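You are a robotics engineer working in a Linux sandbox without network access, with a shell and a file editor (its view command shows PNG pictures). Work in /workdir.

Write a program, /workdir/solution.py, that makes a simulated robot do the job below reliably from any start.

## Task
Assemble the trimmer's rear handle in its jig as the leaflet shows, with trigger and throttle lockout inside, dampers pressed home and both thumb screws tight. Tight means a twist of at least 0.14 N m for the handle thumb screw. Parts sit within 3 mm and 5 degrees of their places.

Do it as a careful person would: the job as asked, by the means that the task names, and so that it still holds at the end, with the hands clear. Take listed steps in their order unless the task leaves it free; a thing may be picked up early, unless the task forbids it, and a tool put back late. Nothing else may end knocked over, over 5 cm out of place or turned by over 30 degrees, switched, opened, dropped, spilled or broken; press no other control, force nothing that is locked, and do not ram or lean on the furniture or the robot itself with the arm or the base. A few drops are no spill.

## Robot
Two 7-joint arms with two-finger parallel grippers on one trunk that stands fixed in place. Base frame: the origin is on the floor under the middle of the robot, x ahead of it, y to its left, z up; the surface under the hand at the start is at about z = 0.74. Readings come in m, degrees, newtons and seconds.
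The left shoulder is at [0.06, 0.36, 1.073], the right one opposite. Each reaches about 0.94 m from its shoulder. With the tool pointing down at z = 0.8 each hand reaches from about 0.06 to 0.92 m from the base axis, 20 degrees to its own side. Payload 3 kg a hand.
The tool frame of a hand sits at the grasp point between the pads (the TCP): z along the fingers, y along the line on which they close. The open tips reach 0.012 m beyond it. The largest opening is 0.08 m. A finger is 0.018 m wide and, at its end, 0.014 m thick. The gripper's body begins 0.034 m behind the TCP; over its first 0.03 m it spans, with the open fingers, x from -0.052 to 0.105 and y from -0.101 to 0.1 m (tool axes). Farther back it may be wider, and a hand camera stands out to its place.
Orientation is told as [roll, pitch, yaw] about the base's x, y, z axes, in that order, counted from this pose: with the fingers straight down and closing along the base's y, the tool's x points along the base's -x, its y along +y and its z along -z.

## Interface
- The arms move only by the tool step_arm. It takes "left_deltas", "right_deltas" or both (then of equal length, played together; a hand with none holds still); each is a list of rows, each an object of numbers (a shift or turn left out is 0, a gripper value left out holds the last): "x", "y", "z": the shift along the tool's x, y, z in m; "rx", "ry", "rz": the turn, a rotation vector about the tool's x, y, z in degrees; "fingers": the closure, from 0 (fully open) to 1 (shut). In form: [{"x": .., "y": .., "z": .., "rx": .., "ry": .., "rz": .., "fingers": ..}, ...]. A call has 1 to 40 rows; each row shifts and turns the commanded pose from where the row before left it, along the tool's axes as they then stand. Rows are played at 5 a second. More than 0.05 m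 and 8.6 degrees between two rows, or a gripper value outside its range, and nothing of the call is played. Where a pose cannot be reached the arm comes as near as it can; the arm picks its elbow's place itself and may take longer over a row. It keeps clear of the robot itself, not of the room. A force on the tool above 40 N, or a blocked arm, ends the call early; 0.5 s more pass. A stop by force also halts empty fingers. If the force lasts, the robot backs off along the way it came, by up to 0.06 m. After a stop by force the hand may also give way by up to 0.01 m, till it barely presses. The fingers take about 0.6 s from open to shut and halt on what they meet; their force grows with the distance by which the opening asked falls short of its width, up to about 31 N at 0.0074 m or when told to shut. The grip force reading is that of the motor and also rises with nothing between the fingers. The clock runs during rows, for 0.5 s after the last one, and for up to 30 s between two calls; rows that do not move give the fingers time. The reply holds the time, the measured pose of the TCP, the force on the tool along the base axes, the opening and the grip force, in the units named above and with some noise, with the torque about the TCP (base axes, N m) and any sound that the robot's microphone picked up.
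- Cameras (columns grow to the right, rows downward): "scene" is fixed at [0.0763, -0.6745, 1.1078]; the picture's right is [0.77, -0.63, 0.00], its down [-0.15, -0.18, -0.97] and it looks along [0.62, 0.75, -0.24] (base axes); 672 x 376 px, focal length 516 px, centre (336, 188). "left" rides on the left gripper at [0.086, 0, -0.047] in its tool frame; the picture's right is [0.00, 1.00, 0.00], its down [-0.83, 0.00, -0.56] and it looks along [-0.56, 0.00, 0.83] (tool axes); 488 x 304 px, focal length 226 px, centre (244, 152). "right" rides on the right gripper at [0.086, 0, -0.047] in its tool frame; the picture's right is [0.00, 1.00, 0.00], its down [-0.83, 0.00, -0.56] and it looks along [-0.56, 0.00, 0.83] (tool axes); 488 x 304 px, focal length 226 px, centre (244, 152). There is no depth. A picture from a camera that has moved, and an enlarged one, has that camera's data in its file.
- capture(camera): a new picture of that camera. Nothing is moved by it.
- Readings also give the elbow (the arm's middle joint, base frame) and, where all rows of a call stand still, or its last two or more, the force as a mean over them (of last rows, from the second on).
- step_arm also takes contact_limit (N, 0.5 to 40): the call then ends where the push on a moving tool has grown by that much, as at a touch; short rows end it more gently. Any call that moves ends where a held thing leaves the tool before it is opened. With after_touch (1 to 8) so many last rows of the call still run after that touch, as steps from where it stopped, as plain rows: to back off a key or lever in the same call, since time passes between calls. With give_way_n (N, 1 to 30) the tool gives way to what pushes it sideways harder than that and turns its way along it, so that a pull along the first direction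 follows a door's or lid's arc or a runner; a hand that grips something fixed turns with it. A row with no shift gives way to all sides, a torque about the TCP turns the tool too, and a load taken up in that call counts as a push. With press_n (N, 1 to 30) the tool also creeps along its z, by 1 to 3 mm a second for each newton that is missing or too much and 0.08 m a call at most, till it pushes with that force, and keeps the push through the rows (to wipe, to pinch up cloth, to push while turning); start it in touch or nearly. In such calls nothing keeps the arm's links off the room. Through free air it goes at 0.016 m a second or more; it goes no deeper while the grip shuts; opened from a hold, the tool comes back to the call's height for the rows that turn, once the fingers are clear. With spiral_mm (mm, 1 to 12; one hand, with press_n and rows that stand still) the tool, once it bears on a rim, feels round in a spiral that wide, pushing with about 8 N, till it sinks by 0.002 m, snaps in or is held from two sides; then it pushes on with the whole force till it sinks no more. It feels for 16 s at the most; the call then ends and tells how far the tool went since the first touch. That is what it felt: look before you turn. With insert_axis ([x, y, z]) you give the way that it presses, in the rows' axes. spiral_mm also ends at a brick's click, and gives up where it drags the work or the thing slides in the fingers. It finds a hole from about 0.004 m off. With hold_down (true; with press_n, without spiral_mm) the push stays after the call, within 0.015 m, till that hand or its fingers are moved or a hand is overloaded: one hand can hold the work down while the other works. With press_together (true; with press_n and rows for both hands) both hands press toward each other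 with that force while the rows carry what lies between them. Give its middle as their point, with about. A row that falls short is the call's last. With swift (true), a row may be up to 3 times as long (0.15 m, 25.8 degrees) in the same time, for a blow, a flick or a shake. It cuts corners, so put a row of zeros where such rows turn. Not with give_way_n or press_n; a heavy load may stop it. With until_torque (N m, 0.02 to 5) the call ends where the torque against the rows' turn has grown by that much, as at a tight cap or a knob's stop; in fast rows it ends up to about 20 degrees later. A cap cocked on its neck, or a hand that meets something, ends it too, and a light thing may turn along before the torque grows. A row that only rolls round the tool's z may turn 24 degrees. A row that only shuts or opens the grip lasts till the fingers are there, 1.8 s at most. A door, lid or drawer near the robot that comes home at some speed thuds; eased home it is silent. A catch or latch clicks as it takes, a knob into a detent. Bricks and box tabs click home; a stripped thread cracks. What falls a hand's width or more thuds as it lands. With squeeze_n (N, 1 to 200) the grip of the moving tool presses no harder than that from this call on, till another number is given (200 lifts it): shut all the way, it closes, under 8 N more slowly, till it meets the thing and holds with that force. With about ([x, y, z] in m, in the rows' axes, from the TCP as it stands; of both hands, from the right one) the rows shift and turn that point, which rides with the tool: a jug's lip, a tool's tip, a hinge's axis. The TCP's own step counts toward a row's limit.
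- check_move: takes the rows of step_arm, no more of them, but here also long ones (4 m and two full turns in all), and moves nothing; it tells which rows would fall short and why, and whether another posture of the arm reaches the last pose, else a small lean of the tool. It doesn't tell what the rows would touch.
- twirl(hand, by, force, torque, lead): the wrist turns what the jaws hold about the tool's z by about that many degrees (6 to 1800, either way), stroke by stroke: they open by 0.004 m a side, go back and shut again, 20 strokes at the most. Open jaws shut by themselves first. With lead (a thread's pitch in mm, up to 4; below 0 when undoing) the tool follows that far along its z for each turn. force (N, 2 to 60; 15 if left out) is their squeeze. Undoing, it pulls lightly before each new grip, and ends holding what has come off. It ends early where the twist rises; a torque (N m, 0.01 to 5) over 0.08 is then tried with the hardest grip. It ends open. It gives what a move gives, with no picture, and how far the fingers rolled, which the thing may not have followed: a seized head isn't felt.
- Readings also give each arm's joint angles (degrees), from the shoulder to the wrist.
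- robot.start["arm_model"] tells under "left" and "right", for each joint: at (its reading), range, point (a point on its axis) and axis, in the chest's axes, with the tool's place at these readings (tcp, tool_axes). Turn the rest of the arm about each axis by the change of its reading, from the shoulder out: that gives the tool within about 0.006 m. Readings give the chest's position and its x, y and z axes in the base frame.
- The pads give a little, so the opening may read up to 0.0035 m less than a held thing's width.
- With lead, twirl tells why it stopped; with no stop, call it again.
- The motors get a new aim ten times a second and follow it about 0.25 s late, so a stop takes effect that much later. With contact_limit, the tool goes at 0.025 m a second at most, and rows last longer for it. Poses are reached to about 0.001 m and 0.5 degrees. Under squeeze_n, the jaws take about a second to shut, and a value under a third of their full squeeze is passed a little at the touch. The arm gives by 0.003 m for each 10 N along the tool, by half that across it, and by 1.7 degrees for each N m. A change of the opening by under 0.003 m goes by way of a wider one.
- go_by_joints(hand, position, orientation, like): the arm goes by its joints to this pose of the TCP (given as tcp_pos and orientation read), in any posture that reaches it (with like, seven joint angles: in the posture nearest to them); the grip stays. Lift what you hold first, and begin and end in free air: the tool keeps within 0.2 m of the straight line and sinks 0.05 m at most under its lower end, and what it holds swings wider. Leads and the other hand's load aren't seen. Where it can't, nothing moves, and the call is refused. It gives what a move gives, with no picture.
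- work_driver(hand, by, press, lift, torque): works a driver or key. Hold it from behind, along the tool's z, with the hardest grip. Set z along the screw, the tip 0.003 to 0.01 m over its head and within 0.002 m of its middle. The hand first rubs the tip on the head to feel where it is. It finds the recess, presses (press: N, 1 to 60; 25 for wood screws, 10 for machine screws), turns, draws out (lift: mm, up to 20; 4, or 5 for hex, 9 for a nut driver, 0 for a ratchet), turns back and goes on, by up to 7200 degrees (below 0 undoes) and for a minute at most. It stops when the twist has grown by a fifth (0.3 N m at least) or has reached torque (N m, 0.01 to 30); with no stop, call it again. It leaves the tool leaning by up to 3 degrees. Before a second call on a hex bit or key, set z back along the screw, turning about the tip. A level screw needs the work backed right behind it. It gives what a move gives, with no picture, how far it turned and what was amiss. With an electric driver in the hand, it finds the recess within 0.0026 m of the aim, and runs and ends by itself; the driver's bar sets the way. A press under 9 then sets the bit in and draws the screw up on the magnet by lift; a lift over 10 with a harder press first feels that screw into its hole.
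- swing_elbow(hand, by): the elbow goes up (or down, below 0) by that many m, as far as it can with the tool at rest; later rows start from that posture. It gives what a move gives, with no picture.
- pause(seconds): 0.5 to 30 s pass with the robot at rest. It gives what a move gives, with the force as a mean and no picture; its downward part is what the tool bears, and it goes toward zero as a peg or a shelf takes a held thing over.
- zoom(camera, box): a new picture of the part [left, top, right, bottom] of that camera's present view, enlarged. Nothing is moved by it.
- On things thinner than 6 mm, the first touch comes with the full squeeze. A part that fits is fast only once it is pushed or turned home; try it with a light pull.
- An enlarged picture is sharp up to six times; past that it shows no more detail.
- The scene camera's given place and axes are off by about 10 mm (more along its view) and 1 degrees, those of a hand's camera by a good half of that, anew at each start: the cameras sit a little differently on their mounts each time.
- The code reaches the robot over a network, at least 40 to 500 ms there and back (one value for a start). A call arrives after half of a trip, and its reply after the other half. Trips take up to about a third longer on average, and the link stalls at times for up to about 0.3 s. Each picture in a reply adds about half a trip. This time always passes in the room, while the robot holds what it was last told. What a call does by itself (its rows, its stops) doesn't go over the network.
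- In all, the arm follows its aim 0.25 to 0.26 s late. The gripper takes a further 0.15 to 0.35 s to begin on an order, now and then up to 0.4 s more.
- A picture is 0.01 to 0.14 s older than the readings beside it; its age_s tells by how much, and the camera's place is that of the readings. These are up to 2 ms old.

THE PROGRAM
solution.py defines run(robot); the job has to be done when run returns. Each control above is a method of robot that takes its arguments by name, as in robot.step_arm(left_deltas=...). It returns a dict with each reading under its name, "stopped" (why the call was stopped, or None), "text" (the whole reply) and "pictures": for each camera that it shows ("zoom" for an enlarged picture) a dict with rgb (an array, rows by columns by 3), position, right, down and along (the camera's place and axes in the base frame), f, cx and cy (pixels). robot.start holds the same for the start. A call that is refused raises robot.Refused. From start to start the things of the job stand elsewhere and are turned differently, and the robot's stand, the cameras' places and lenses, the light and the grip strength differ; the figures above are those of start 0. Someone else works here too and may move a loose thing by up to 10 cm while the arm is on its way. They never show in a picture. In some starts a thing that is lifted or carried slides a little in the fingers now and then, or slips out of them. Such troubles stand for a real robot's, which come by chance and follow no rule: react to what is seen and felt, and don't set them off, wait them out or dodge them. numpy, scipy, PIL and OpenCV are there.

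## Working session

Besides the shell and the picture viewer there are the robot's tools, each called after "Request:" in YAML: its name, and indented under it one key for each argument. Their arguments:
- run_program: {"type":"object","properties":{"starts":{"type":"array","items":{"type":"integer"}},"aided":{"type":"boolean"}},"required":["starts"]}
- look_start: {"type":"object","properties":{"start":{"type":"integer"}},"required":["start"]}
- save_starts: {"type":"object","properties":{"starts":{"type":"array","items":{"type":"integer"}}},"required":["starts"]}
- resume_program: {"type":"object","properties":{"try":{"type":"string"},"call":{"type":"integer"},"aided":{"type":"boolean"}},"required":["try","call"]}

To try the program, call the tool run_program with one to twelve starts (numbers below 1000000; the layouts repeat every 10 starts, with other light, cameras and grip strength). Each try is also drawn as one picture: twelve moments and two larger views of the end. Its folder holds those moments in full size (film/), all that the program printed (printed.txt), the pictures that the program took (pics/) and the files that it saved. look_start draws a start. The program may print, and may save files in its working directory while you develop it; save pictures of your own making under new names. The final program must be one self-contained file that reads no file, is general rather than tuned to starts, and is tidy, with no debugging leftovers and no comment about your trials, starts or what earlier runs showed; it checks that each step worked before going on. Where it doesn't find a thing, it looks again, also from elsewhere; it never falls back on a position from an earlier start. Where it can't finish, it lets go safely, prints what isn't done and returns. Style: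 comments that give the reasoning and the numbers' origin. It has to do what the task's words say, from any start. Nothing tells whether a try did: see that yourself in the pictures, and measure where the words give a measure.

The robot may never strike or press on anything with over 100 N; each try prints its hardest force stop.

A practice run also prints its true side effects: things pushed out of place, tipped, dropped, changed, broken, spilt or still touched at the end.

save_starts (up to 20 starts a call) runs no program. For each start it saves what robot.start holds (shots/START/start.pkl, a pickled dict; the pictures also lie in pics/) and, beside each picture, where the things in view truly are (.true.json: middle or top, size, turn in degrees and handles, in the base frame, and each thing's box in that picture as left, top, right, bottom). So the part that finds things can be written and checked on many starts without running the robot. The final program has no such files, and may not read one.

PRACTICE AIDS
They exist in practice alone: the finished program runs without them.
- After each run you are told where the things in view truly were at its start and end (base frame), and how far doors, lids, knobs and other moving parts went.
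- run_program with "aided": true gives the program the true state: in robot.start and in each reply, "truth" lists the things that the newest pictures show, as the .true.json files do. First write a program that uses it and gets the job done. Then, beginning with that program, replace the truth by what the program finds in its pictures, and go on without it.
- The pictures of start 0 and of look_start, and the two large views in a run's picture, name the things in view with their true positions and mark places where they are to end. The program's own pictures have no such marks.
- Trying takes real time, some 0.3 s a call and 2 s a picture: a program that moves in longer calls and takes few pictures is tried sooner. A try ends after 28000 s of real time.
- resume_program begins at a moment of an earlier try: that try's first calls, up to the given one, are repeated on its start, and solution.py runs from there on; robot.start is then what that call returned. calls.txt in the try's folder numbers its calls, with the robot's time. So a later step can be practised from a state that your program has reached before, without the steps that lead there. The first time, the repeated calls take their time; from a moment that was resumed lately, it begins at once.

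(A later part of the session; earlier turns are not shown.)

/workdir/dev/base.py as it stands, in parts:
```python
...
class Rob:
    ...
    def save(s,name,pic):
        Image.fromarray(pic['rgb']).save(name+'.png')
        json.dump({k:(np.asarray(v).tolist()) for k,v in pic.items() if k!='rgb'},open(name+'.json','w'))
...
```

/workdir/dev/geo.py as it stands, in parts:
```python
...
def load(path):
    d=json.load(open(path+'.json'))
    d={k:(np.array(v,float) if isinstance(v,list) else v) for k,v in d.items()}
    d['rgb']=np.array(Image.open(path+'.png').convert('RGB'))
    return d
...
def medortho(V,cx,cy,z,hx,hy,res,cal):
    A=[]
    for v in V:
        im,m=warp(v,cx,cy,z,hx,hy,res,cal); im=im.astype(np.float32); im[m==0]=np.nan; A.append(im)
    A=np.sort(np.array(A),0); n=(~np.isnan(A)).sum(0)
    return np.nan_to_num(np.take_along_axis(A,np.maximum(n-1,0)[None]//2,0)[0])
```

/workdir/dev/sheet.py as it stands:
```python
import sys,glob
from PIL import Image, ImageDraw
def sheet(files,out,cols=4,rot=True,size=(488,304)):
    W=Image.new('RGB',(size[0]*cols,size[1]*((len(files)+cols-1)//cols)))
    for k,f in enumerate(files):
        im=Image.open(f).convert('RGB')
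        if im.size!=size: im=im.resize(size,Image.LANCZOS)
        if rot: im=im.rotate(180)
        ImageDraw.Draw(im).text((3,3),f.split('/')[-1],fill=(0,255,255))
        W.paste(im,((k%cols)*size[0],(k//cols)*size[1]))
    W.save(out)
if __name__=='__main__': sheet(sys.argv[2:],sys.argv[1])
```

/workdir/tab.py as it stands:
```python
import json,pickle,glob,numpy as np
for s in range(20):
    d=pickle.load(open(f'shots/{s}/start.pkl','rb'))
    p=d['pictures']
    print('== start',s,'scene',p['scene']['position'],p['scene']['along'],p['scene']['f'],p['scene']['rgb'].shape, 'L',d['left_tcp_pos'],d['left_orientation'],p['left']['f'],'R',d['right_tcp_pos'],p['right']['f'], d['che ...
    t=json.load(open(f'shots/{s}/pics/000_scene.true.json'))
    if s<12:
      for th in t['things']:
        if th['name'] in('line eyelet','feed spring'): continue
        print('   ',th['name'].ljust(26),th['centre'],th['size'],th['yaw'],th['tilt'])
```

View /workdir/start0/pics/000_scene.png

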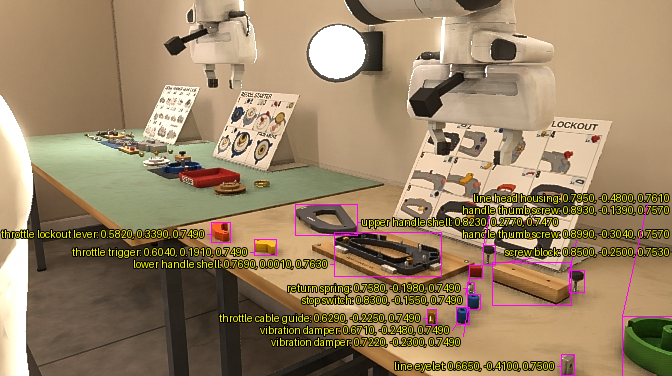

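```bash
cd /workdir; ls pics; ls runs/007_start7 | head -100 | tr '\n' ' '; ls runs/006_start7 | tr '\n' ' '; ls runs/008_start7 | tr '\n' ' '; python3 tab.py; cat shots/0/pics/*right.true.json | head -80
```

```text
a.png
b.png
hull_floor.png
hull_wall.png
scenes.png
calls.txt damper_0.json damper_0.png damper_1.json damper_1.png damper_2.json damper_2.png damper_3.json damper_3.png damper_4.json damper_4.png damper_5.json damper_5.png dowel_0.json dowel_0.png dowel_1.json dowel_1.png dowel_2.json dowel_2.png dowel_3.json dowel_3.png film film.png guide_0.json guide_0.png guide_1.json guide_1.png guide_2.json guide_2.png guide_3.json guide_3.png guide_4.json guide_4.png guide_5.json guide_5.png lock_0.json lock_0.png lock_1.json lock_1.png lock_2.json lock_2.png lock_3.json lock_3.png pics pinA_0.json pinA_0.png pinA_1.json pinA_1.png pinA_2.json pinA_2.png pinA_3.json pinA_3.png pinB_0.json pinB_0.png pinB_1.json pinB_1.png pinB_2.json pinB_2.png pinB_3.json pinB_3.png pinC_0.json pinC_0.png pinC_1.json pinC_1.png pinC_2.json pinC_2.png pinC_3.json pinC_3.png pinD_0.json pinD_0.png pinD_1.json pinD_1.png pinD_2.json pinD_2.png pinD_3.json pinD_3.png pinE_0.json pinE_0.png pinE_1.json pinE_1.png pinE_2.json pinE_2.png pinE_3.json pinE_3.png pockG_0.json pockG_0.png pockG_1.json pockG_1.png pockG_2.json pockG_2.png pockG_3.json pockG_3.png pockS_0.json pockS_0.png pockS_1.json pockS_1.png pockS_2.json pockS_2.png pockS_3.json pockS_3.png calls.txt film film.png pics printed.txt solution.py v0.json v0.png v1.json v1.png v10.json v10.png v2.json v2.png v3.json v3.png v4.json v4.png v5.json v5.png v6.json v6.png v7.json v7.png v8.json v8.png v9.json v9.png calls.txt film film.png fing0.0.json fing0.0.png fing0.5.json fing0.5.png fing0.75.json fing0.75.png fing1.0.json fing1.0.png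 hand0.json hand0.png hand1.json hand1.png hand2.json hand2.png hand3.json hand3.png leaf.json leaf.png leaf_r.png pics printed.txt solution.py == start 0 scene [ 0.0763 -0.6745  1.1078] [ 0.6151  0.7514 -0.2389] 516.5 (376, 672, 3) L [0.5656, 0.2594, 1.0769] [0.0, 0.0, 0.0] 226.3 R [0.6433, -0.2657, 1.0004] 226.3 [0.0001, 0.0, 1.0732]
    upper handle shell         [0.823, 0.277, 0.747] [0.213, 0.123, 0.014] 61.0 0
    throttle trigger           [0.604, 0.191, 0.749] [0.039, 0.052, 0.019] 40.0 0
    throttle lockout lever     [0.582, 0.339, 0.749] [0.082, 0.055, 0.019] 49.0 0
    return spring              [0.758, -0.198, 0.749] [0.011, 0.011, 0.018] 31.0 0
    stop switch                [0.83, -0.155, 0.749] [0.02, 0.022, 0.018] -46.0 0
    throttle cable guide       [0.629, -0.225, 0.749] [0.024, 0.012, 0.018] -140.0 0
    vibration damper           [0.671, -0.248, 0.749] [0.018, 0.018, 0.019] 23.0 0
    vibration damper           [0.722, -0.23, 0.749] [0.018, 0.018, 0.019] 90.0 0
    handle thumb screw         [0.899, -0.304, 0.757] [0.022, 0.022, 0.034] -135.0 0
    handle thumb screw         [0.893, -0.139, 0.757] [0.022, 0.022, 0.034] 56.0 0
    screw block                [0.85, -0.25, 0.753] [0.12, 0.044, 0.026] -90.0 0
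    line head housing          [0.795, -0.48, 0.761] [0.108, 0.108, 0.042] -80.0 0
    lower handle shell         [0.769, 0.001, 0.763] [0.213, 0.123, 0.022] -90.0 0
== start 1 scene [0.5211 0.042  1.8758] [ 0.1719 -0.0031 -0.9851] 496.4 (376, 672, 3) L [0.5123, 0.25, 1.0113] [0.0, 0.0, 0.0] 226.3 R [0.6214, -0.2427, 1.0062] 226.3 [-0.0, -0.0, 1.073]
    upper handle shell         [0.943, 0.315, 0.747] [0.213, 0.123, 0.014] -163.0 0
    throttle trigger           [0.684, 0.379, 0.749] [0.039, 0.052, 0.019] 6.0 0
    throttle lockout lever     [0.657, 0.228, 0.749] [0.082, 0.055, 0.019] 73.0 0
    return spring              [0.641, -0.15, 0.749] [0.011, 0.011, 0.018] 121.0 0
    stop switch                [0.738, -0.27, 0.749] [0.02, 0.022, 0.018] 87.0 0
    throttle cable guide       [0.884, -0.131, 0.749] [0.024, 0.012, 0.018] -173.0 0
    vibration damper           [0.662, 0.107, 0.749] [0.018, 0.018, 0.019] -43.0 0
    vibration damper           [0.587, -0.138, 0.749] [0.018, 0.018, 0.019] -5.0 0
    handle thumb screw         [0.805, -0.152, 0.757] [0.022, 0.022, 0.034] 81.0 0
    handle thumb screw         [0.786, -0.357, 0.757] [0.022, 0.022, 0.034] -124.0 0
    screw block                [0.85, -0.25, 0.753] [0.12, 0.044, 0.026] -90.0 0
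    lower handle shell         [0.769, 0.001, 0.763] [0.213, 0.123, 0.022] -90.0 0
    line head housing          [0.795, -0.48, 0.761] [0.108, 0.108, 0.042] -80.0 0
== start 2 scene [ 0.4485 -0.2138  1.7358] [ 0.2345  0.161  -0.9587] 405.1 (376, 672, 3) L [0.6371, 0.1371, 1.0116] [0.0, 0.0, 0.0] 226.3 R [0.5709, -0.3666, 1.0606] 226.3 [0.0002, -0.0, 1.0731]
    upper handle shell         [0.886, 0.07, 0.747] [0.213, 0.123, 0.014] -78.0 0
    throttle trigger           [0.727, 0.025, 0.749] [0.039, 0.052, 0.019] 168.0 0
    throttle lockout lever     [0.681, 0.173, 0.749] [0.082, 0.055, 0.019] 131.0 0
    return spring              [0.621, -0.096, 0.749] [0.011, 0.011, 0.018] 80.0 0
    stop switch                [0.716, -0.394, 0.749] [0.02, 0.022, 0.018] -2.0 0
    throttle cable guide       [0.643, -0.286, 0.749] [0.024, 0.012, 0.018] -61.0 0
    vibration damper           [0.614, -0.239, 0.749] [0.018, 0.018, 0.019] 57.0 0
    vibration damper           [0.763, -0.367, 0.749] [0.018, 0.018, 0.019] -168.0 0
    handle thumb screw         [0.695, -0.138, 0.757] [0.022, 0.022, 0.034] 35.0 0
    handle thumb screw         [0.939, -0.282, 0.757] [0.022, 0.022, 0.034] 42.0 0
    lower handle shell         [0.819, -0.199, 0.763] [0.213, 0.123, 0.022] -90.0 0
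== start 3 scene [ 0.6957 -0.8787  1.3874] [-0.0034  0.7896 -0.6136] 398.2 (376, 672, 3) L [0.5126, 0.1138, 1.0323] [0.0, 0.0, 0.0] 226.3 R [0.4715, -0.3298, 1.0799] 226.3 [0.0001, 0.0, 1.073]
    upper handle shell         [0.785, 0.109, 0.747] [0.213, 0.123, 0.014] -106.0 0
    throttle trigger           [0.625, -0.098, 0.749] [0.039, 0.052, 0.019] 156.0 0
    throttle lockout lever     [0.653, 0.219, 0.749] [0.082, 0.055, 0.019] -90.0 0
    return spring              [0.884, -0.136, 0.749] [0.011, 0.011, 0.018] -112.0 0
    stop switch                [0.728, -0.46, 0.749] [0.02, 0.022, 0.018] 9.0 0
    throttle cable guide       [0.622, -0.317, 0.749] [0.024, 0.012, 0.018] -13.0 0
    vibration damper           [0.762, -0.306, 0.749] [0.018, 0.018, 0.019] -1.0 0
    vibration damper           [0.612, -0.487, 0.749] [0.018, 0.018, 0.019] -50.0 0
    handle thumb screw         [0.693, -0.296, 0.757] [0.022, 0.022, 0.034] -166.0 0
    handle thumb screw         [0.778, -0.356, 0.757] [0.022, 0.022, 0.034] 104.0 0
== start 4 scene [ 0.666  -0.7997  1.4874] [ 0.0088  0.7344 -0.6787] 398.6 (376, 672, 3) L [0.5427, 0.1154, 1.0134] [0.0, 0.0, 0.0] 226.3 R [0.5416, -0.3382, 1.036] 226.3 [-0.0001, 0.0001, 1.0729]
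    upper handle shell         [0.839, 0.283, 0.747] [0.213, 0.123, 0.014] -169.0 0
    throttle trigger           [0.653, 0.174, 0.749] [0.039, 0.052, 0.019] -119.0 0
    throttle lockout lever     [0.796, 0.141, 0.749] [0.082, 0.055, 0.019] -27.0 0
    return spring              [0.723, 0.144, 0.749] [0.011, 0.011, 0.018] -117.0 0
    stop switch                [0.698, -0.256, 0.749] [0.02, 0.022, 0.018] 88.0 0
    throttle cable guide       [0.654, -0.164, 0.749] [0.024, 0.012, 0.018] 50.0 0
    vibration damper           [0.66, -0.385, 0.749] [0.018, 0.018, 0.019] -53.0 0
    vibration damper           [0.619, -0.381, 0.749] [0.018, 0.018, 0.019] -60.0 0
    handle thumb screw         [0.788, -0.25, 0.757] [0.022, 0.022, 0.034] 168.0 0
    handle thumb screw         [0.799, -0.434, 0.757] [0.022, 0.022, 0.034] -45.0 0
    lower handle shell         [0.769, -0.049, 0.763] [0.213, 0.123, 0.022] -90.0 0
    screw block                [0.85, -0.3, 0.753] [0.12, 0.044, 0.026] -90.0 0
    line head housing          [0.795, -0.53, 0.761] [0.108, 0.108, 0.042] -80.0 0
== start 5 scene [0.2065 0.6964 1.3826] [ 0.5425 -0.6581 -0.5221] 516.5 (376, 672, 3) L [0.4984, 0.1634, 1.0861] [0.0, 0.0, 0.0] 226.3 R [0.5747, -0.2993, 1.0803] 226.3 [0.0001, 0.0, 1.0728]
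    upper handle shell         [0.768, 0.311, 0.747] [0.213, 0.123, 0.014] -72.0 0
    throttle trigger           [0.596, 0.16, 0.749] [0.039, 0.052, 0.019] 31.0 0
    throttle lockout lever     [0.623, 0.264, 0.749] [0.082, 0.055, 0.019] 103.0 0
    return spring              [0.884, 0.062, 0.749] [0.011, 0.011, 0.018] 138.0 0
    stop switch                [0.756, -0.295, 0.749] [0.02, 0.022, 0.018] 113.0 0
    throttle cable guide       [0.634, -0.336, 0.749] [0.024, 0.012, 0.018] -173.0 0
    vibration damper           [0.915, -0.289, 0.749] [0.018, 0.018, 0.019] 17.0 0
    vibration damper           [0.791, -0.194, 0.749] [0.018, 0.018, 0.019] 148.0 0
    handle thumb screw         [0.696, -0.273, 0.757] [0.022, 0.022, 0.034] 46.0 0
    handle thumb screw         [0.758, -0.145, 0.757] [0.022, 0.022, 0.034] 47.0 0
    screw block                [0.85, -0.25, 0.753] [0.12, 0.044, 0.026] -90.0 0
    line head housing          [0.795, -0.48, 0.761] [0.108, 0.108, 0.042] -80.0 0
== start 6 scene [ 0.5803 -0.9256  1.4703] [ 0.0724  0.7567 -0.6498] 415.0 (376, 672, 3) L [0.4823, 0.0539, 1.0061] [0.0, 0.0, 0.0] 226.3 R [0.498, -0.4357, 0.9962] 226.3 [0.0002, -0.0, 1.0731]
    upper handle shell         [0.873, 0.179, 0.747] [0.213, 0.123, 0.014] -89.0 0
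    throttle trigger           [0.67, 0.058, 0.749] [0.039, 0.052, 0.019] 178.0 0
    throttle lockout lever     [0.669, 0.195, 0.749] [0.082, 0.055, 0.019] 164.0 0
    return spring              [0.773, -0.385, 0.749] [0.011, 0.011, 0.018] -124.0 0
    stop switch                [0.585, -0.512, 0.749] [0.02, 0.022, 0.018] 105.0 0
    throttle cable guide       [0.609, -0.079, 0.749] [0.024, 0.012, 0.018] -29.0 0
    vibration damper           [0.711, -0.4, 0.749] [0.018, 0.018, 0.019] 109.0 0
    vibration damper           [0.627, -0.266, 0.749] [0.018, 0.018, 0.019] 169.0 0
    handle thumb screw         [0.792, -0.306, 0.757] [0.022, 0.022, 0.034] -16.0 0
    handle thumb screw         [0.639, -0.191, 0.757] [0.022, 0.022, 0.034] -108.0 0
    screw block                [0.85, -0.4, 0.753] [0.12, 0.044, 0.026] -90.0 0
    lower handle shell         [0.769, -0.149, 0.763] [0.213, 0.123, 0.022] -90.0 0
    line head housing          [0.795, -0.63, 0.761] [0.108, 0.108, 0.042] -80.0 0
== start 7 scene [0.4819 0.483  1.6235] [ 0.2507 -0.6382 -0.7279] 479.9 (376, 672, 3) L [0.4068, 0.0554, 1.0681] [0.0, 0.0, 0.0] 226.3 R [0.538, -0.3635, 1.0946] 226.3 [0.0, 0.0, 1.073]
    upper handle shell         [0.888, 0.109, 0.747] [0.213, 0.123, 0.014] -110.0 0
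    throttle trigger           [0.641, -0.01, 0.749] [0.039, 0.052, 0.019] 13.0 0
    throttle lockout lever     [0.734, 0.067, 0.749] [0.082, 0.055, 0.019] -114.0 0
    stop switch                [0.594, -0.318, 0.749] [0.02, 0.022, 0.018] -180.0 0
    throttle cable guide       [0.604, -0.43, 0.749] [0.024, 0.012, 0.018] 66.0 0
    vibration damper           [0.661, -0.544, 0.749] [0.018, 0.018, 0.019] -75.0 0
    vibration damper           [0.628, -0.183, 0.749] [0.018, 0.018, 0.019] -154.0 0
    handle thumb screw         [0.796, -0.37, 0.757] [0.022, 0.022, 0.034] -125.0 0
    handle thumb screw         [0.675, -0.445, 0.757] [0.022, 0.022, 0.034] 97.0 0
    lower handle shell         [0.769, -0.199, 0.763] [0.213, 0.123, 0.022] -90.0 0
== start 8 scene [ 0.4771 -0.8351  1.4628] [ 0.3029  0.7252 -0.6183] 463.0 (376, 672, 3) L [0.5448, 0.114, 1.0638] [0.0, 0.0, 0.0] 226.3 R [0.5699, -0.3418, 1.0248] 226.3 [-0.0, 0.0001, 1.0731]
    upper handle shell         [0.886, 0.216, 0.747] [0.213, 0.123, 0.014] 162.0 0
    throttle trigger           [0.621, -0.034, 0.749] [0.039, 0.052, 0.019] 49.0 0
    throttle lockout lever     [0.643, 0.22, 0.749] [0.082, 0.055, 0.019] 9.0 0
    return spring              [0.888, 0.084, 0.749] [0.011, 0.011, 0.018] -93.0 0
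    stop switch                [0.807, -0.447, 0.749] [0.02, 0.022, 0.018] -161.0 0
    throttle cable guide       [0.681, -0.25, 0.749] [0.024, 0.012, 0.018] 154.0 0
    vibration damper           [0.771, -0.298, 0.749] [0.018, 0.018, 0.019] 70.0 0
    vibration damper           [0.608, -0.204, 0.749] [0.018, 0.018, 0.019] 8.0 0
    handle thumb screw         [0.597, -0.306, 0.757] [0.022, 0.022, 0.034] 25.0 0
    handle thumb screw         [0.57, -0.152, 0.757] [0.022, 0.022, 0.034] -26.0 0
    screw block                [0.85, -0.35, 0.753] [0.12, 0.044, 0.026] -90.0 0
    lower handle shell         [0.769, -0.099, 0.763] [0.213, 0.123, 0.022] -90.0 0
    line head housing          [0.795, -0.58, 0.761] [0.108, 0.108, 0.042] -80.0 0
== start 9 scene [ 0.6615 -0.7113  1.4724] [ 0.1022  0.6969 -0.7098] 425.0 (376, 672, 3) L [0.5719, 0.0974, 1.0658] [0.0, 0.0, 0.0] 226.3 R [0.4884, -0.3729, 1.0004] 226.3 [0.0, -0.0001, 1.0732]
    upper handle shell         [0.823, 0.169, 0.747] [0.213, 0.123, 0.014] -92.0 0
    throttle trigger           [0.653, 0.227, 0.749] [0.039, 0.052, 0.019] -167.0 0
    throttle lockout lever     [0.595, -0.01, 0.749] [0.082, 0.055, 0.019] -55.0 0
    return spring              [0.687, 0.097, 0.749] [0.011, 0.011, 0.018] -144.0 0
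    stop switch                [0.664, -0.277, 0.749] [0.02, 0.022, 0.018] -21.0 0
    throttle cable guide       [0.569, -0.281, 0.749] [0.024, 0.012, 0.018] 86.0 0
    vibration damper           [0.642, -0.13, 0.749] [0.018, 0.018, 0.019] 103.0 0
    vibration damper           [0.641, -0.36, 0.749] [0.018, 0.018, 0.019] 160.0 0
    handle thumb screw         [0.703, -0.352, 0.757] [0.022, 0.022, 0.034] -94.0 0
    handle thumb screw         [0.669, -0.183, 0.757] [0.022, 0.022, 0.034] -113.0 0
    lower handle shell         [0.769, -0.099, 0.763] [0.213, 0.123, 0.022] -90.0 0
    screw block                [0.85, -0.35, 0.753] [0.12, 0.044, 0.026] -90.0 0
    line head housing          [0.795, -0.58, 0.761] [0.108, 0.108, 0.042] -80.0 0
== start 10 scene [ 0.4156 -0.8414  1.1406] [ 0.2884  0.9024 -0.3201] 516.5 (376, 672, 3) L [0.5705, 0.1746, 1.0041] [0.0, 0.0, 0.0] 226.3 R [0.5769, -0.3273, 1.015] 226.3 [0.0001, -0.0, 1.0728]
    upper handle shell         [0.823, 0.277, 0.747] [0.213, 0.123, 0.014] 61.0 0
    throttle trigger           [0.604, 0.191, 0.749] [0.039, 0.052, 0.019] 40.0 0
    throttle lockout lever     [0.582, 0.339, 0.749] [0.082, 0.055, 0.019] 49.0 0
    return spring              [0.758, -0.198, 0.749] [0.011, 0.011, 0.018] 31.0 0
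    stop switch                [0.83, -0.155, 0.749] [0.02, 0.022, 0.018] -46.0 0
    throttle cable guide       [0.629, -0.225, 0.749] [0.024, 0.012, 0.018] -140.0 0
    vibration damper           [0.671, -0.248, 0.749] [0.018, 0.018, 0.019] 23.0 0
    vibration damper           [0.722, -0.23, 0.749] [0.018, 0.018, 0.019] 90.0 0
    handle thumb screw         [0.899, -0.304, 0.757] [0.022, 0.022, 0.034] -135.0 0
    handle thumb screw         [0.893, -0.139, 0.757] [0.022, 0.022, 0.034] 56.0 0
    lower handle shell         [0.769, 0.001, 0.763] [0.213, 0.123, 0.022] -90.0 0
    line head housing          [0.795, -0.48, 0.761] [0.108, 0.108, 0.042] -80.0 0
    screw block                [0.85, -0.25, 0.753] [0.12, 0.044, 0.026] -90.0 0
== start 11 scene [ 0.105  -0.958   1.5621] [ 0.4383  0.7376 -0.5136] 516.5 (376, 672, 3) L [0.5595, 0.2085, 1.0446] [0.0, 0.0, 0.0] 226.3 R [0.512, -0.2098, 0.9863] 226.3 [-0.0, -0.0002, 1.0732]
    upper handle shell         [0.943, 0.315, 0.747] [0.213, 0.123, 0.014] -163.0 0
    throttle trigger           [0.684, 0.379, 0.749] [0.039, 0.052, 0.019] 6.0 0
    throttle lockout lever     [0.657, 0.228, 0.749] [0.082, 0.055, 0.019] 73.0 0
    return spring              [0.641, -0.15, 0.749] [0.011, 0.011, 0.018] 121.0 0
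    stop switch                [0.738, -0.27, 0.749] [0.02, 0.022, 0.018] 87.0 0
    throttle cable guide       [0.884, -0.131, 0.749] [0.024, 0.012, 0.018] -173.0 0
    vibration damper           [0.662, 0.107, 0.749] [0.018, 0.018, 0.019] -43.0 0
    vibration damper           [0.587, -0.138, 0.749] [0.018, 0.018, 0.019] -5.0 0
    handle thumb screw         [0.805, -0.152, 0.757] [0.022, 0.022, 0.034] 81.0 0
    handle thumb screw         [0.786, -0.357, 0.757] [0.022, 0.022, 0.034] -124.0 0
    lower handle shell         [0.769, 0.001, 0.763] [0.213, 0.123, 0.022] -90.0 0
    screw block                [0.85, -0.25, 0.753] [0.12, 0.044, 0.026] -90.0 0
== start 12 scene [ 0.5863 -0.0154  1.7728] [ 0.1679 -0.1678 -0.9714] 439.0 (376, 672, 3) L [0.6067, 0.1797, 1.0121] [0.0, 0.0, 0.0] 226.3 R [0.5572, -0.3686, 1.0863] 226.3 [-0.0002, -0.0, 1.073]
== start 13 scene [ 0.5591 -0.8743  1.3729] [ 0.193   0.761  -0.6193] 410.7 (376, 672, 3) L [0.6715, 0.1689, 1.0262] [0.0, 0.0, 0.0] 226.3 R [0.4527, -0.287, 1.0597] 226.3 [-0.0, 0.0001, 1.0728]
== start 14 scene [ 0.4635 -0.7864  1.453 ] [ 0.2912  0.7183 -0.6318] 426.7 (376, 672, 3) L [0.623, 0.2119, 1.0564] [0.0, 0.0, 0.0] 226.3 R [0.4825, -0.2467, 1.0164] 226.3 [0.0003, 0.0, 1.073]
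== start 15 scene [ 0.4213 -0.4462  1.6586] [ 0.2789  0.4607 -0.8426] 404.4 (376, 672, 3) L [0.533, 0.1287, 1.0778] [0.0, 0.0, 0.0] 226.3 R [0.5334, -0.2265, 1.0466] 226.3 [0.0001, -0.0001, 1.073]
== start 16 scene [ 0.4287 -0.8537  1.5223] [ 0.2901  0.6599 -0.6931] 399.0 (376, 672, 3) L [0.668, 0.1398, 1.0027] [0.0, 0.0, 0.0] 226.3 R [0.4458, -0.3007, 1.0372] 226.3 [0.0001, -0.0001, 1.073]
== start 17 scene [ 0.5879 -0.9979  1.4104] [ 0.092   0.7976 -0.5962] 445.4 (376, 672, 3) L [0.4798, 0.0704, 1.0199] [0.0, 0.0, 0.0] 226.3 R [0.429, -0.2863, 1.0552] 226.3 [-0.0001, 0.0002, 1.0729]
== start 18 scene [0.4216 0.6845 1.4316] [ 0.3563 -0.7006 -0.6182] 516.5 (376, 672, 3) L [0.638, 0.1879, 1.0681] [0.0, 0.0, 0.0] 226.3 R [0.4744, -0.2775, 1.0313] 226.3 [-0.0001, 0.0001, 1.0729]
== start 19 scene [ 0.6368 -0.6484  1.5387] [ 0.0618  0.6315 -0.7729] 421.3 (376, 672, 3) L [0.5217, 0.1057, 1.0179] [0.0, 0.0, 0.0] 226.3 R [0.4898, -0.3039, 1.0357] 226.3 [-0.0, -0.0001, 1.0731]
{"time_s": 0.0, "things": [{"name": "upper handle shell", "centre": [0.823, 0.277, 0.747], "size": [0.213, 0.123, 0.014], "yaw": 61.0, "tilt": 0, "foot_top_z": [0.74, 0.754], "box": [476, 170, 488, 191]}, {"name": "throttle trigger", "centre": [0.604, 0.191, 0.749], "size": [0.039, 0.052, 0.019], "yaw": 40.0, "tilt": 0, "foot_top_z": [0.74, 0.759]}, {"name": "throttle lockout lever", "centre": [0.582, 0.339, 0.749], "size": [0.082, 0.055, 0.019], "yaw": 49.0, "tilt": 0, "foot_top_z": [0.74, 0.759]}, {"name": "return spring", "centre": [0.758, -0.198, 0.749], "size": [0.011, 0.011, 0.018], "yaw": 31.0, "tilt": 0, "foot_top_z": [0.74, 0.758], "box": [278, 146, 287, 157]}, {"name": "stop switch", "centre": [0.83, -0.155, 0.749], "size": [0.02, 0.022, 0.018], "yaw": -46.0, "tilt": 0, "foot_top_z": [0.74, 0.758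], "box": [292, 175, 308, 192]}, {"name": "throttle cable guide", "centre": [0.629, -0.225, 0.749], "size": [0.024, 0.012, 0.018], "yaw": -140.0, "tilt": 0, "foot_top_z": [0.74, 0.758], "box": [264, 57, 282, 78]}, {"name": "vibration damper", "centre": [0.671, -0.248, 0.749], "size": [0.018, 0.018, 0.019], "yaw": 23.0, "tilt": 0, "foot_top_z": [0.74, 0.759], "box": [245, 90, 259, 107]}, {"name": "vibration damper", "centre": [0.722, -0.23, 0.749], "size": [0.018, 0.018, 0.019], "yaw": 90.0, "tilt": 0, "foot_top_z": [0.74, 0.759], "box": [257, 123, 269, 139]}, {"name": "handle thumb screw", "centre": [0.899, -0.304, 0.757], "size": [0.022, 0.022, 0.034], "yaw": -135.0, "tilt": 0, "foot_top_z": [0.74, 0.774], "box": [212, 208, 225, 226]}, {"name": "handle thumb screw", "centre": [0.893, -0.139, 0.757], "size": [0.022, 0.022, 0.034], "yaw": 56.0, "tilt": 0, "foot_top_z": [0.74, 0.774], "box": [302, 205, 314, 224]}, {"name": "line eyelet", "centre": [0.665, -0.41, 0.75], "size": [0.008, 0.022, 0.02], "yaw": -90.0, "tilt": 0, "foot_top_z": [0.74, 0.76], "box": [123, 83, 138, 104]}, {"name": "screw block", "centre": [0.85, -0.25, 0.753], "size": [0.12, 0.044, 0.026], "yaw": -90.0, "tilt": 0, "foot_top_z": [0.74, 0.766], "box": [213, 181, 283, 209]}, {"name": "line eyelet", "centre": [0.665, -0.485, 0.75], "size": [0.008, 0.022, 0.02], "yaw": -84.0, "tilt": 0, "foot_top_z": [0.74, 0.76], "box": [64, 82, 84, 103]}, {"name": "line head housing", "centre": [0.795, -0.48, 0.761], "size": [0.108, 0.108, 0.042], "yaw": -80.0, "tilt": 0, "foot_top_z": [0.74, 0.782], "box": [65, 139, 145, 202]}, {"name": "lower handle shell", "centre": [0.769, 0.001, 0.763], "size": [0.213, 0.123, 0.022], "yaw": -90.0, "tilt": 0, "foot_top_z": [0.752, 0.774], "box": [337, 124, 488, 192]}, {"name": "feed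 spring", "centre": [0.67, -0.59, 0.747], "size": [0.035, 0.035, 0.014], "yaw": -90.0, "tilt": 0, "foot_top_z": [0.74, 0.754], "box": [0, 82, 17, 109]}]}
```

View /workdir/runs/008_start7/leaf_r.png

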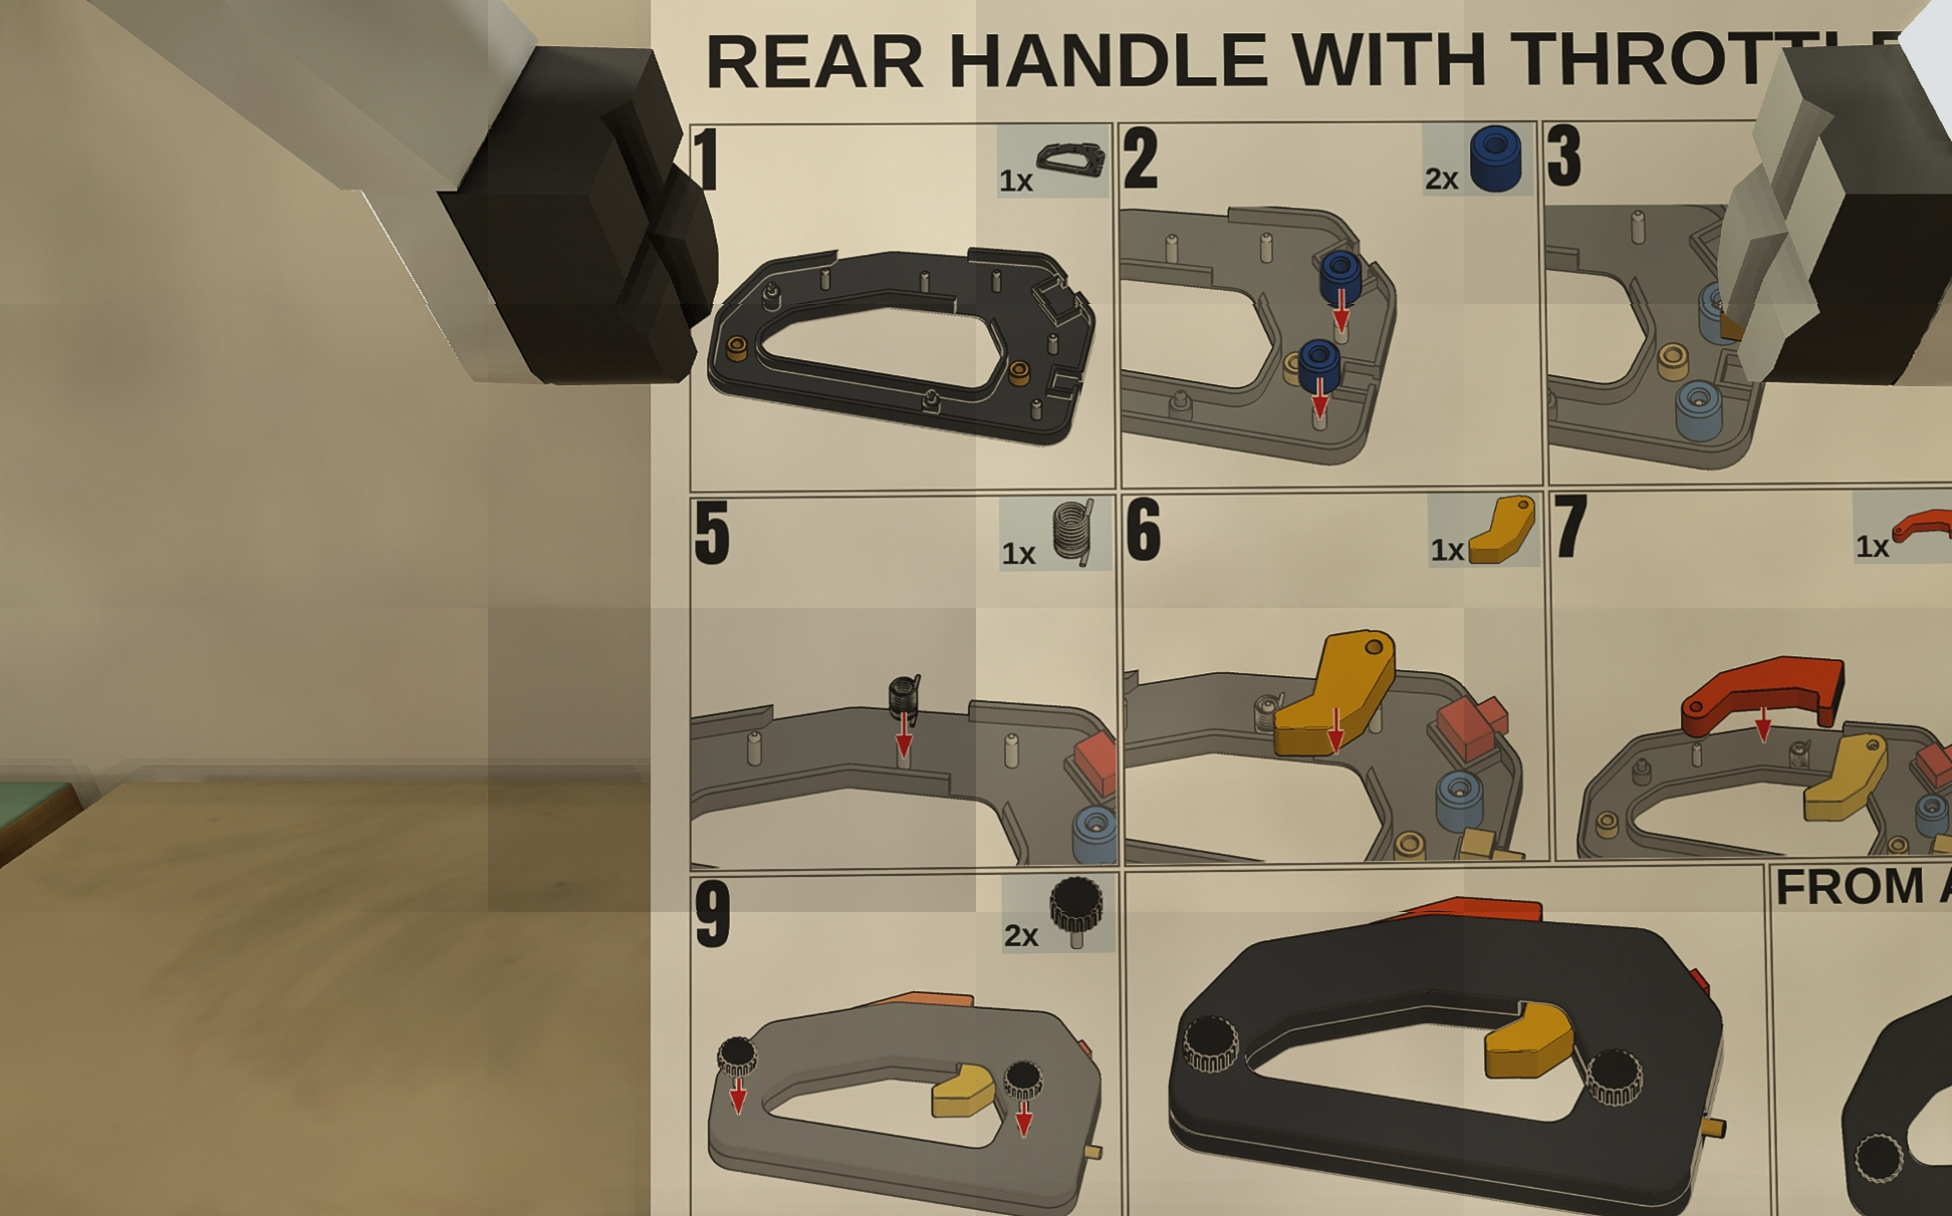

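```bash
cd /workdir/dev; cat > /tmp/m.py <<'E'
import sys; sys.path.insert(0,'/workdir/dev')
from geo import *
V=pickle.load(open('V7.pkl','rb')) if False else None
import pickle
V=pickle.load(open('/workdir/dev/V7.pkl','rb')); cal=np.load('/workdir/dev/cal7.npy')
print(len(V),[v['rgb'].shape for v in V],[np.round(v['position'],3).tolist() for v in V])
im=medortho(V,0.769,-0.199,0.7535+0.014,0.09,0.135,0.0002,cal); im=(255*(im/im.max())**0.7).astype(np.uint8)
Image.fromarray(im).save('/workdir/pics/a.png')
E
python3 /tmp/m.py
```

```text
11 [(912, 1463, 3), (912, 1463, 3), (912, 1463, 3), (912, 1463, 3), (912, 1463, 3), (912, 1463, 3), (912, 1463, 3), (912, 1463, 3), (912, 1463, 3), (912, 1463, 3), (912, 1463, 3)] [[0.68, -0.198, 0.929], [0.724, -0.198, 0.933], [0.754, -0.105, 0.94], [0.749, -0.176, 0.959], [0.702, -0.265, 0.939], [0.77, -0.292, 0.938], [0.813, -0.242, 0.952], [0.864, -0.198, 0.937], [0.798, -0.197, 0.96], [0.769, -0.226, 0.961], [0.598, -0.198, 0.944]]
```

View /workdir/pics/a.png

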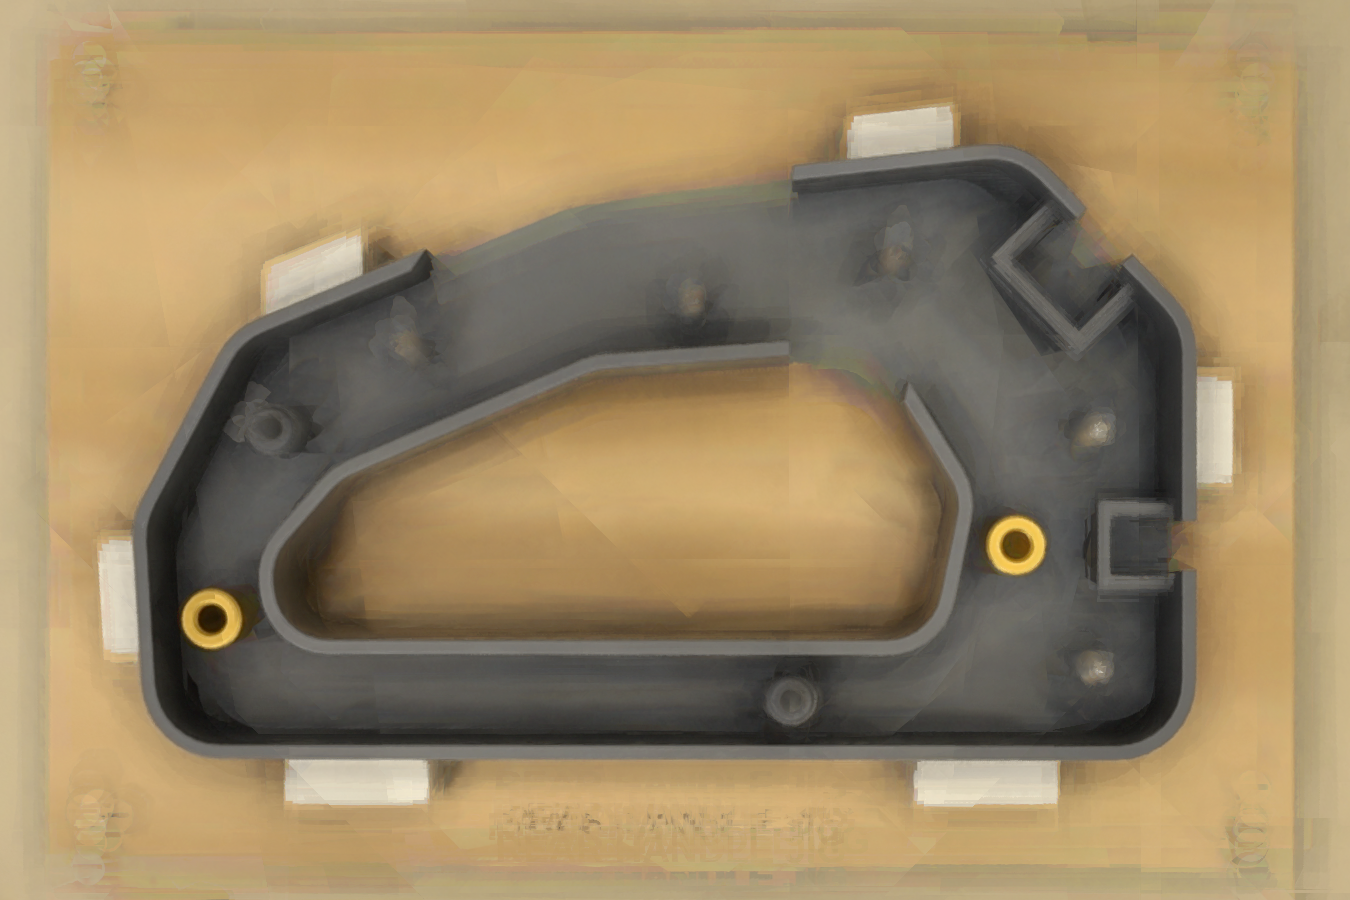

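```bash
cd /workdir/dev; R=../runs/007_start7; ls $R/spring* $R/screw*png | tr '\n' ' '; python3 sheet.py ../pics/a.png $R/spring_?.png $R/screw_[0145].png $R/switch_[0145].png $R/guide_[0145].png
```

```text
../runs/007_start7/screw_0.png ../runs/007_start7/screw_1.png ../runs/007_start7/screw_2.png ../runs/007_start7/screw_3.png ../runs/007_start7/screw_4.png ../runs/007_start7/screw_5.png ../runs/007_start7/spring_0.json ../runs/007_start7/spring_0.png ../runs/007_start7/spring_1.json ../runs/007_start7/spring_1.png ../runs/007_start7/spring_2.json ../runs/007_start7/spring_2.png 
```

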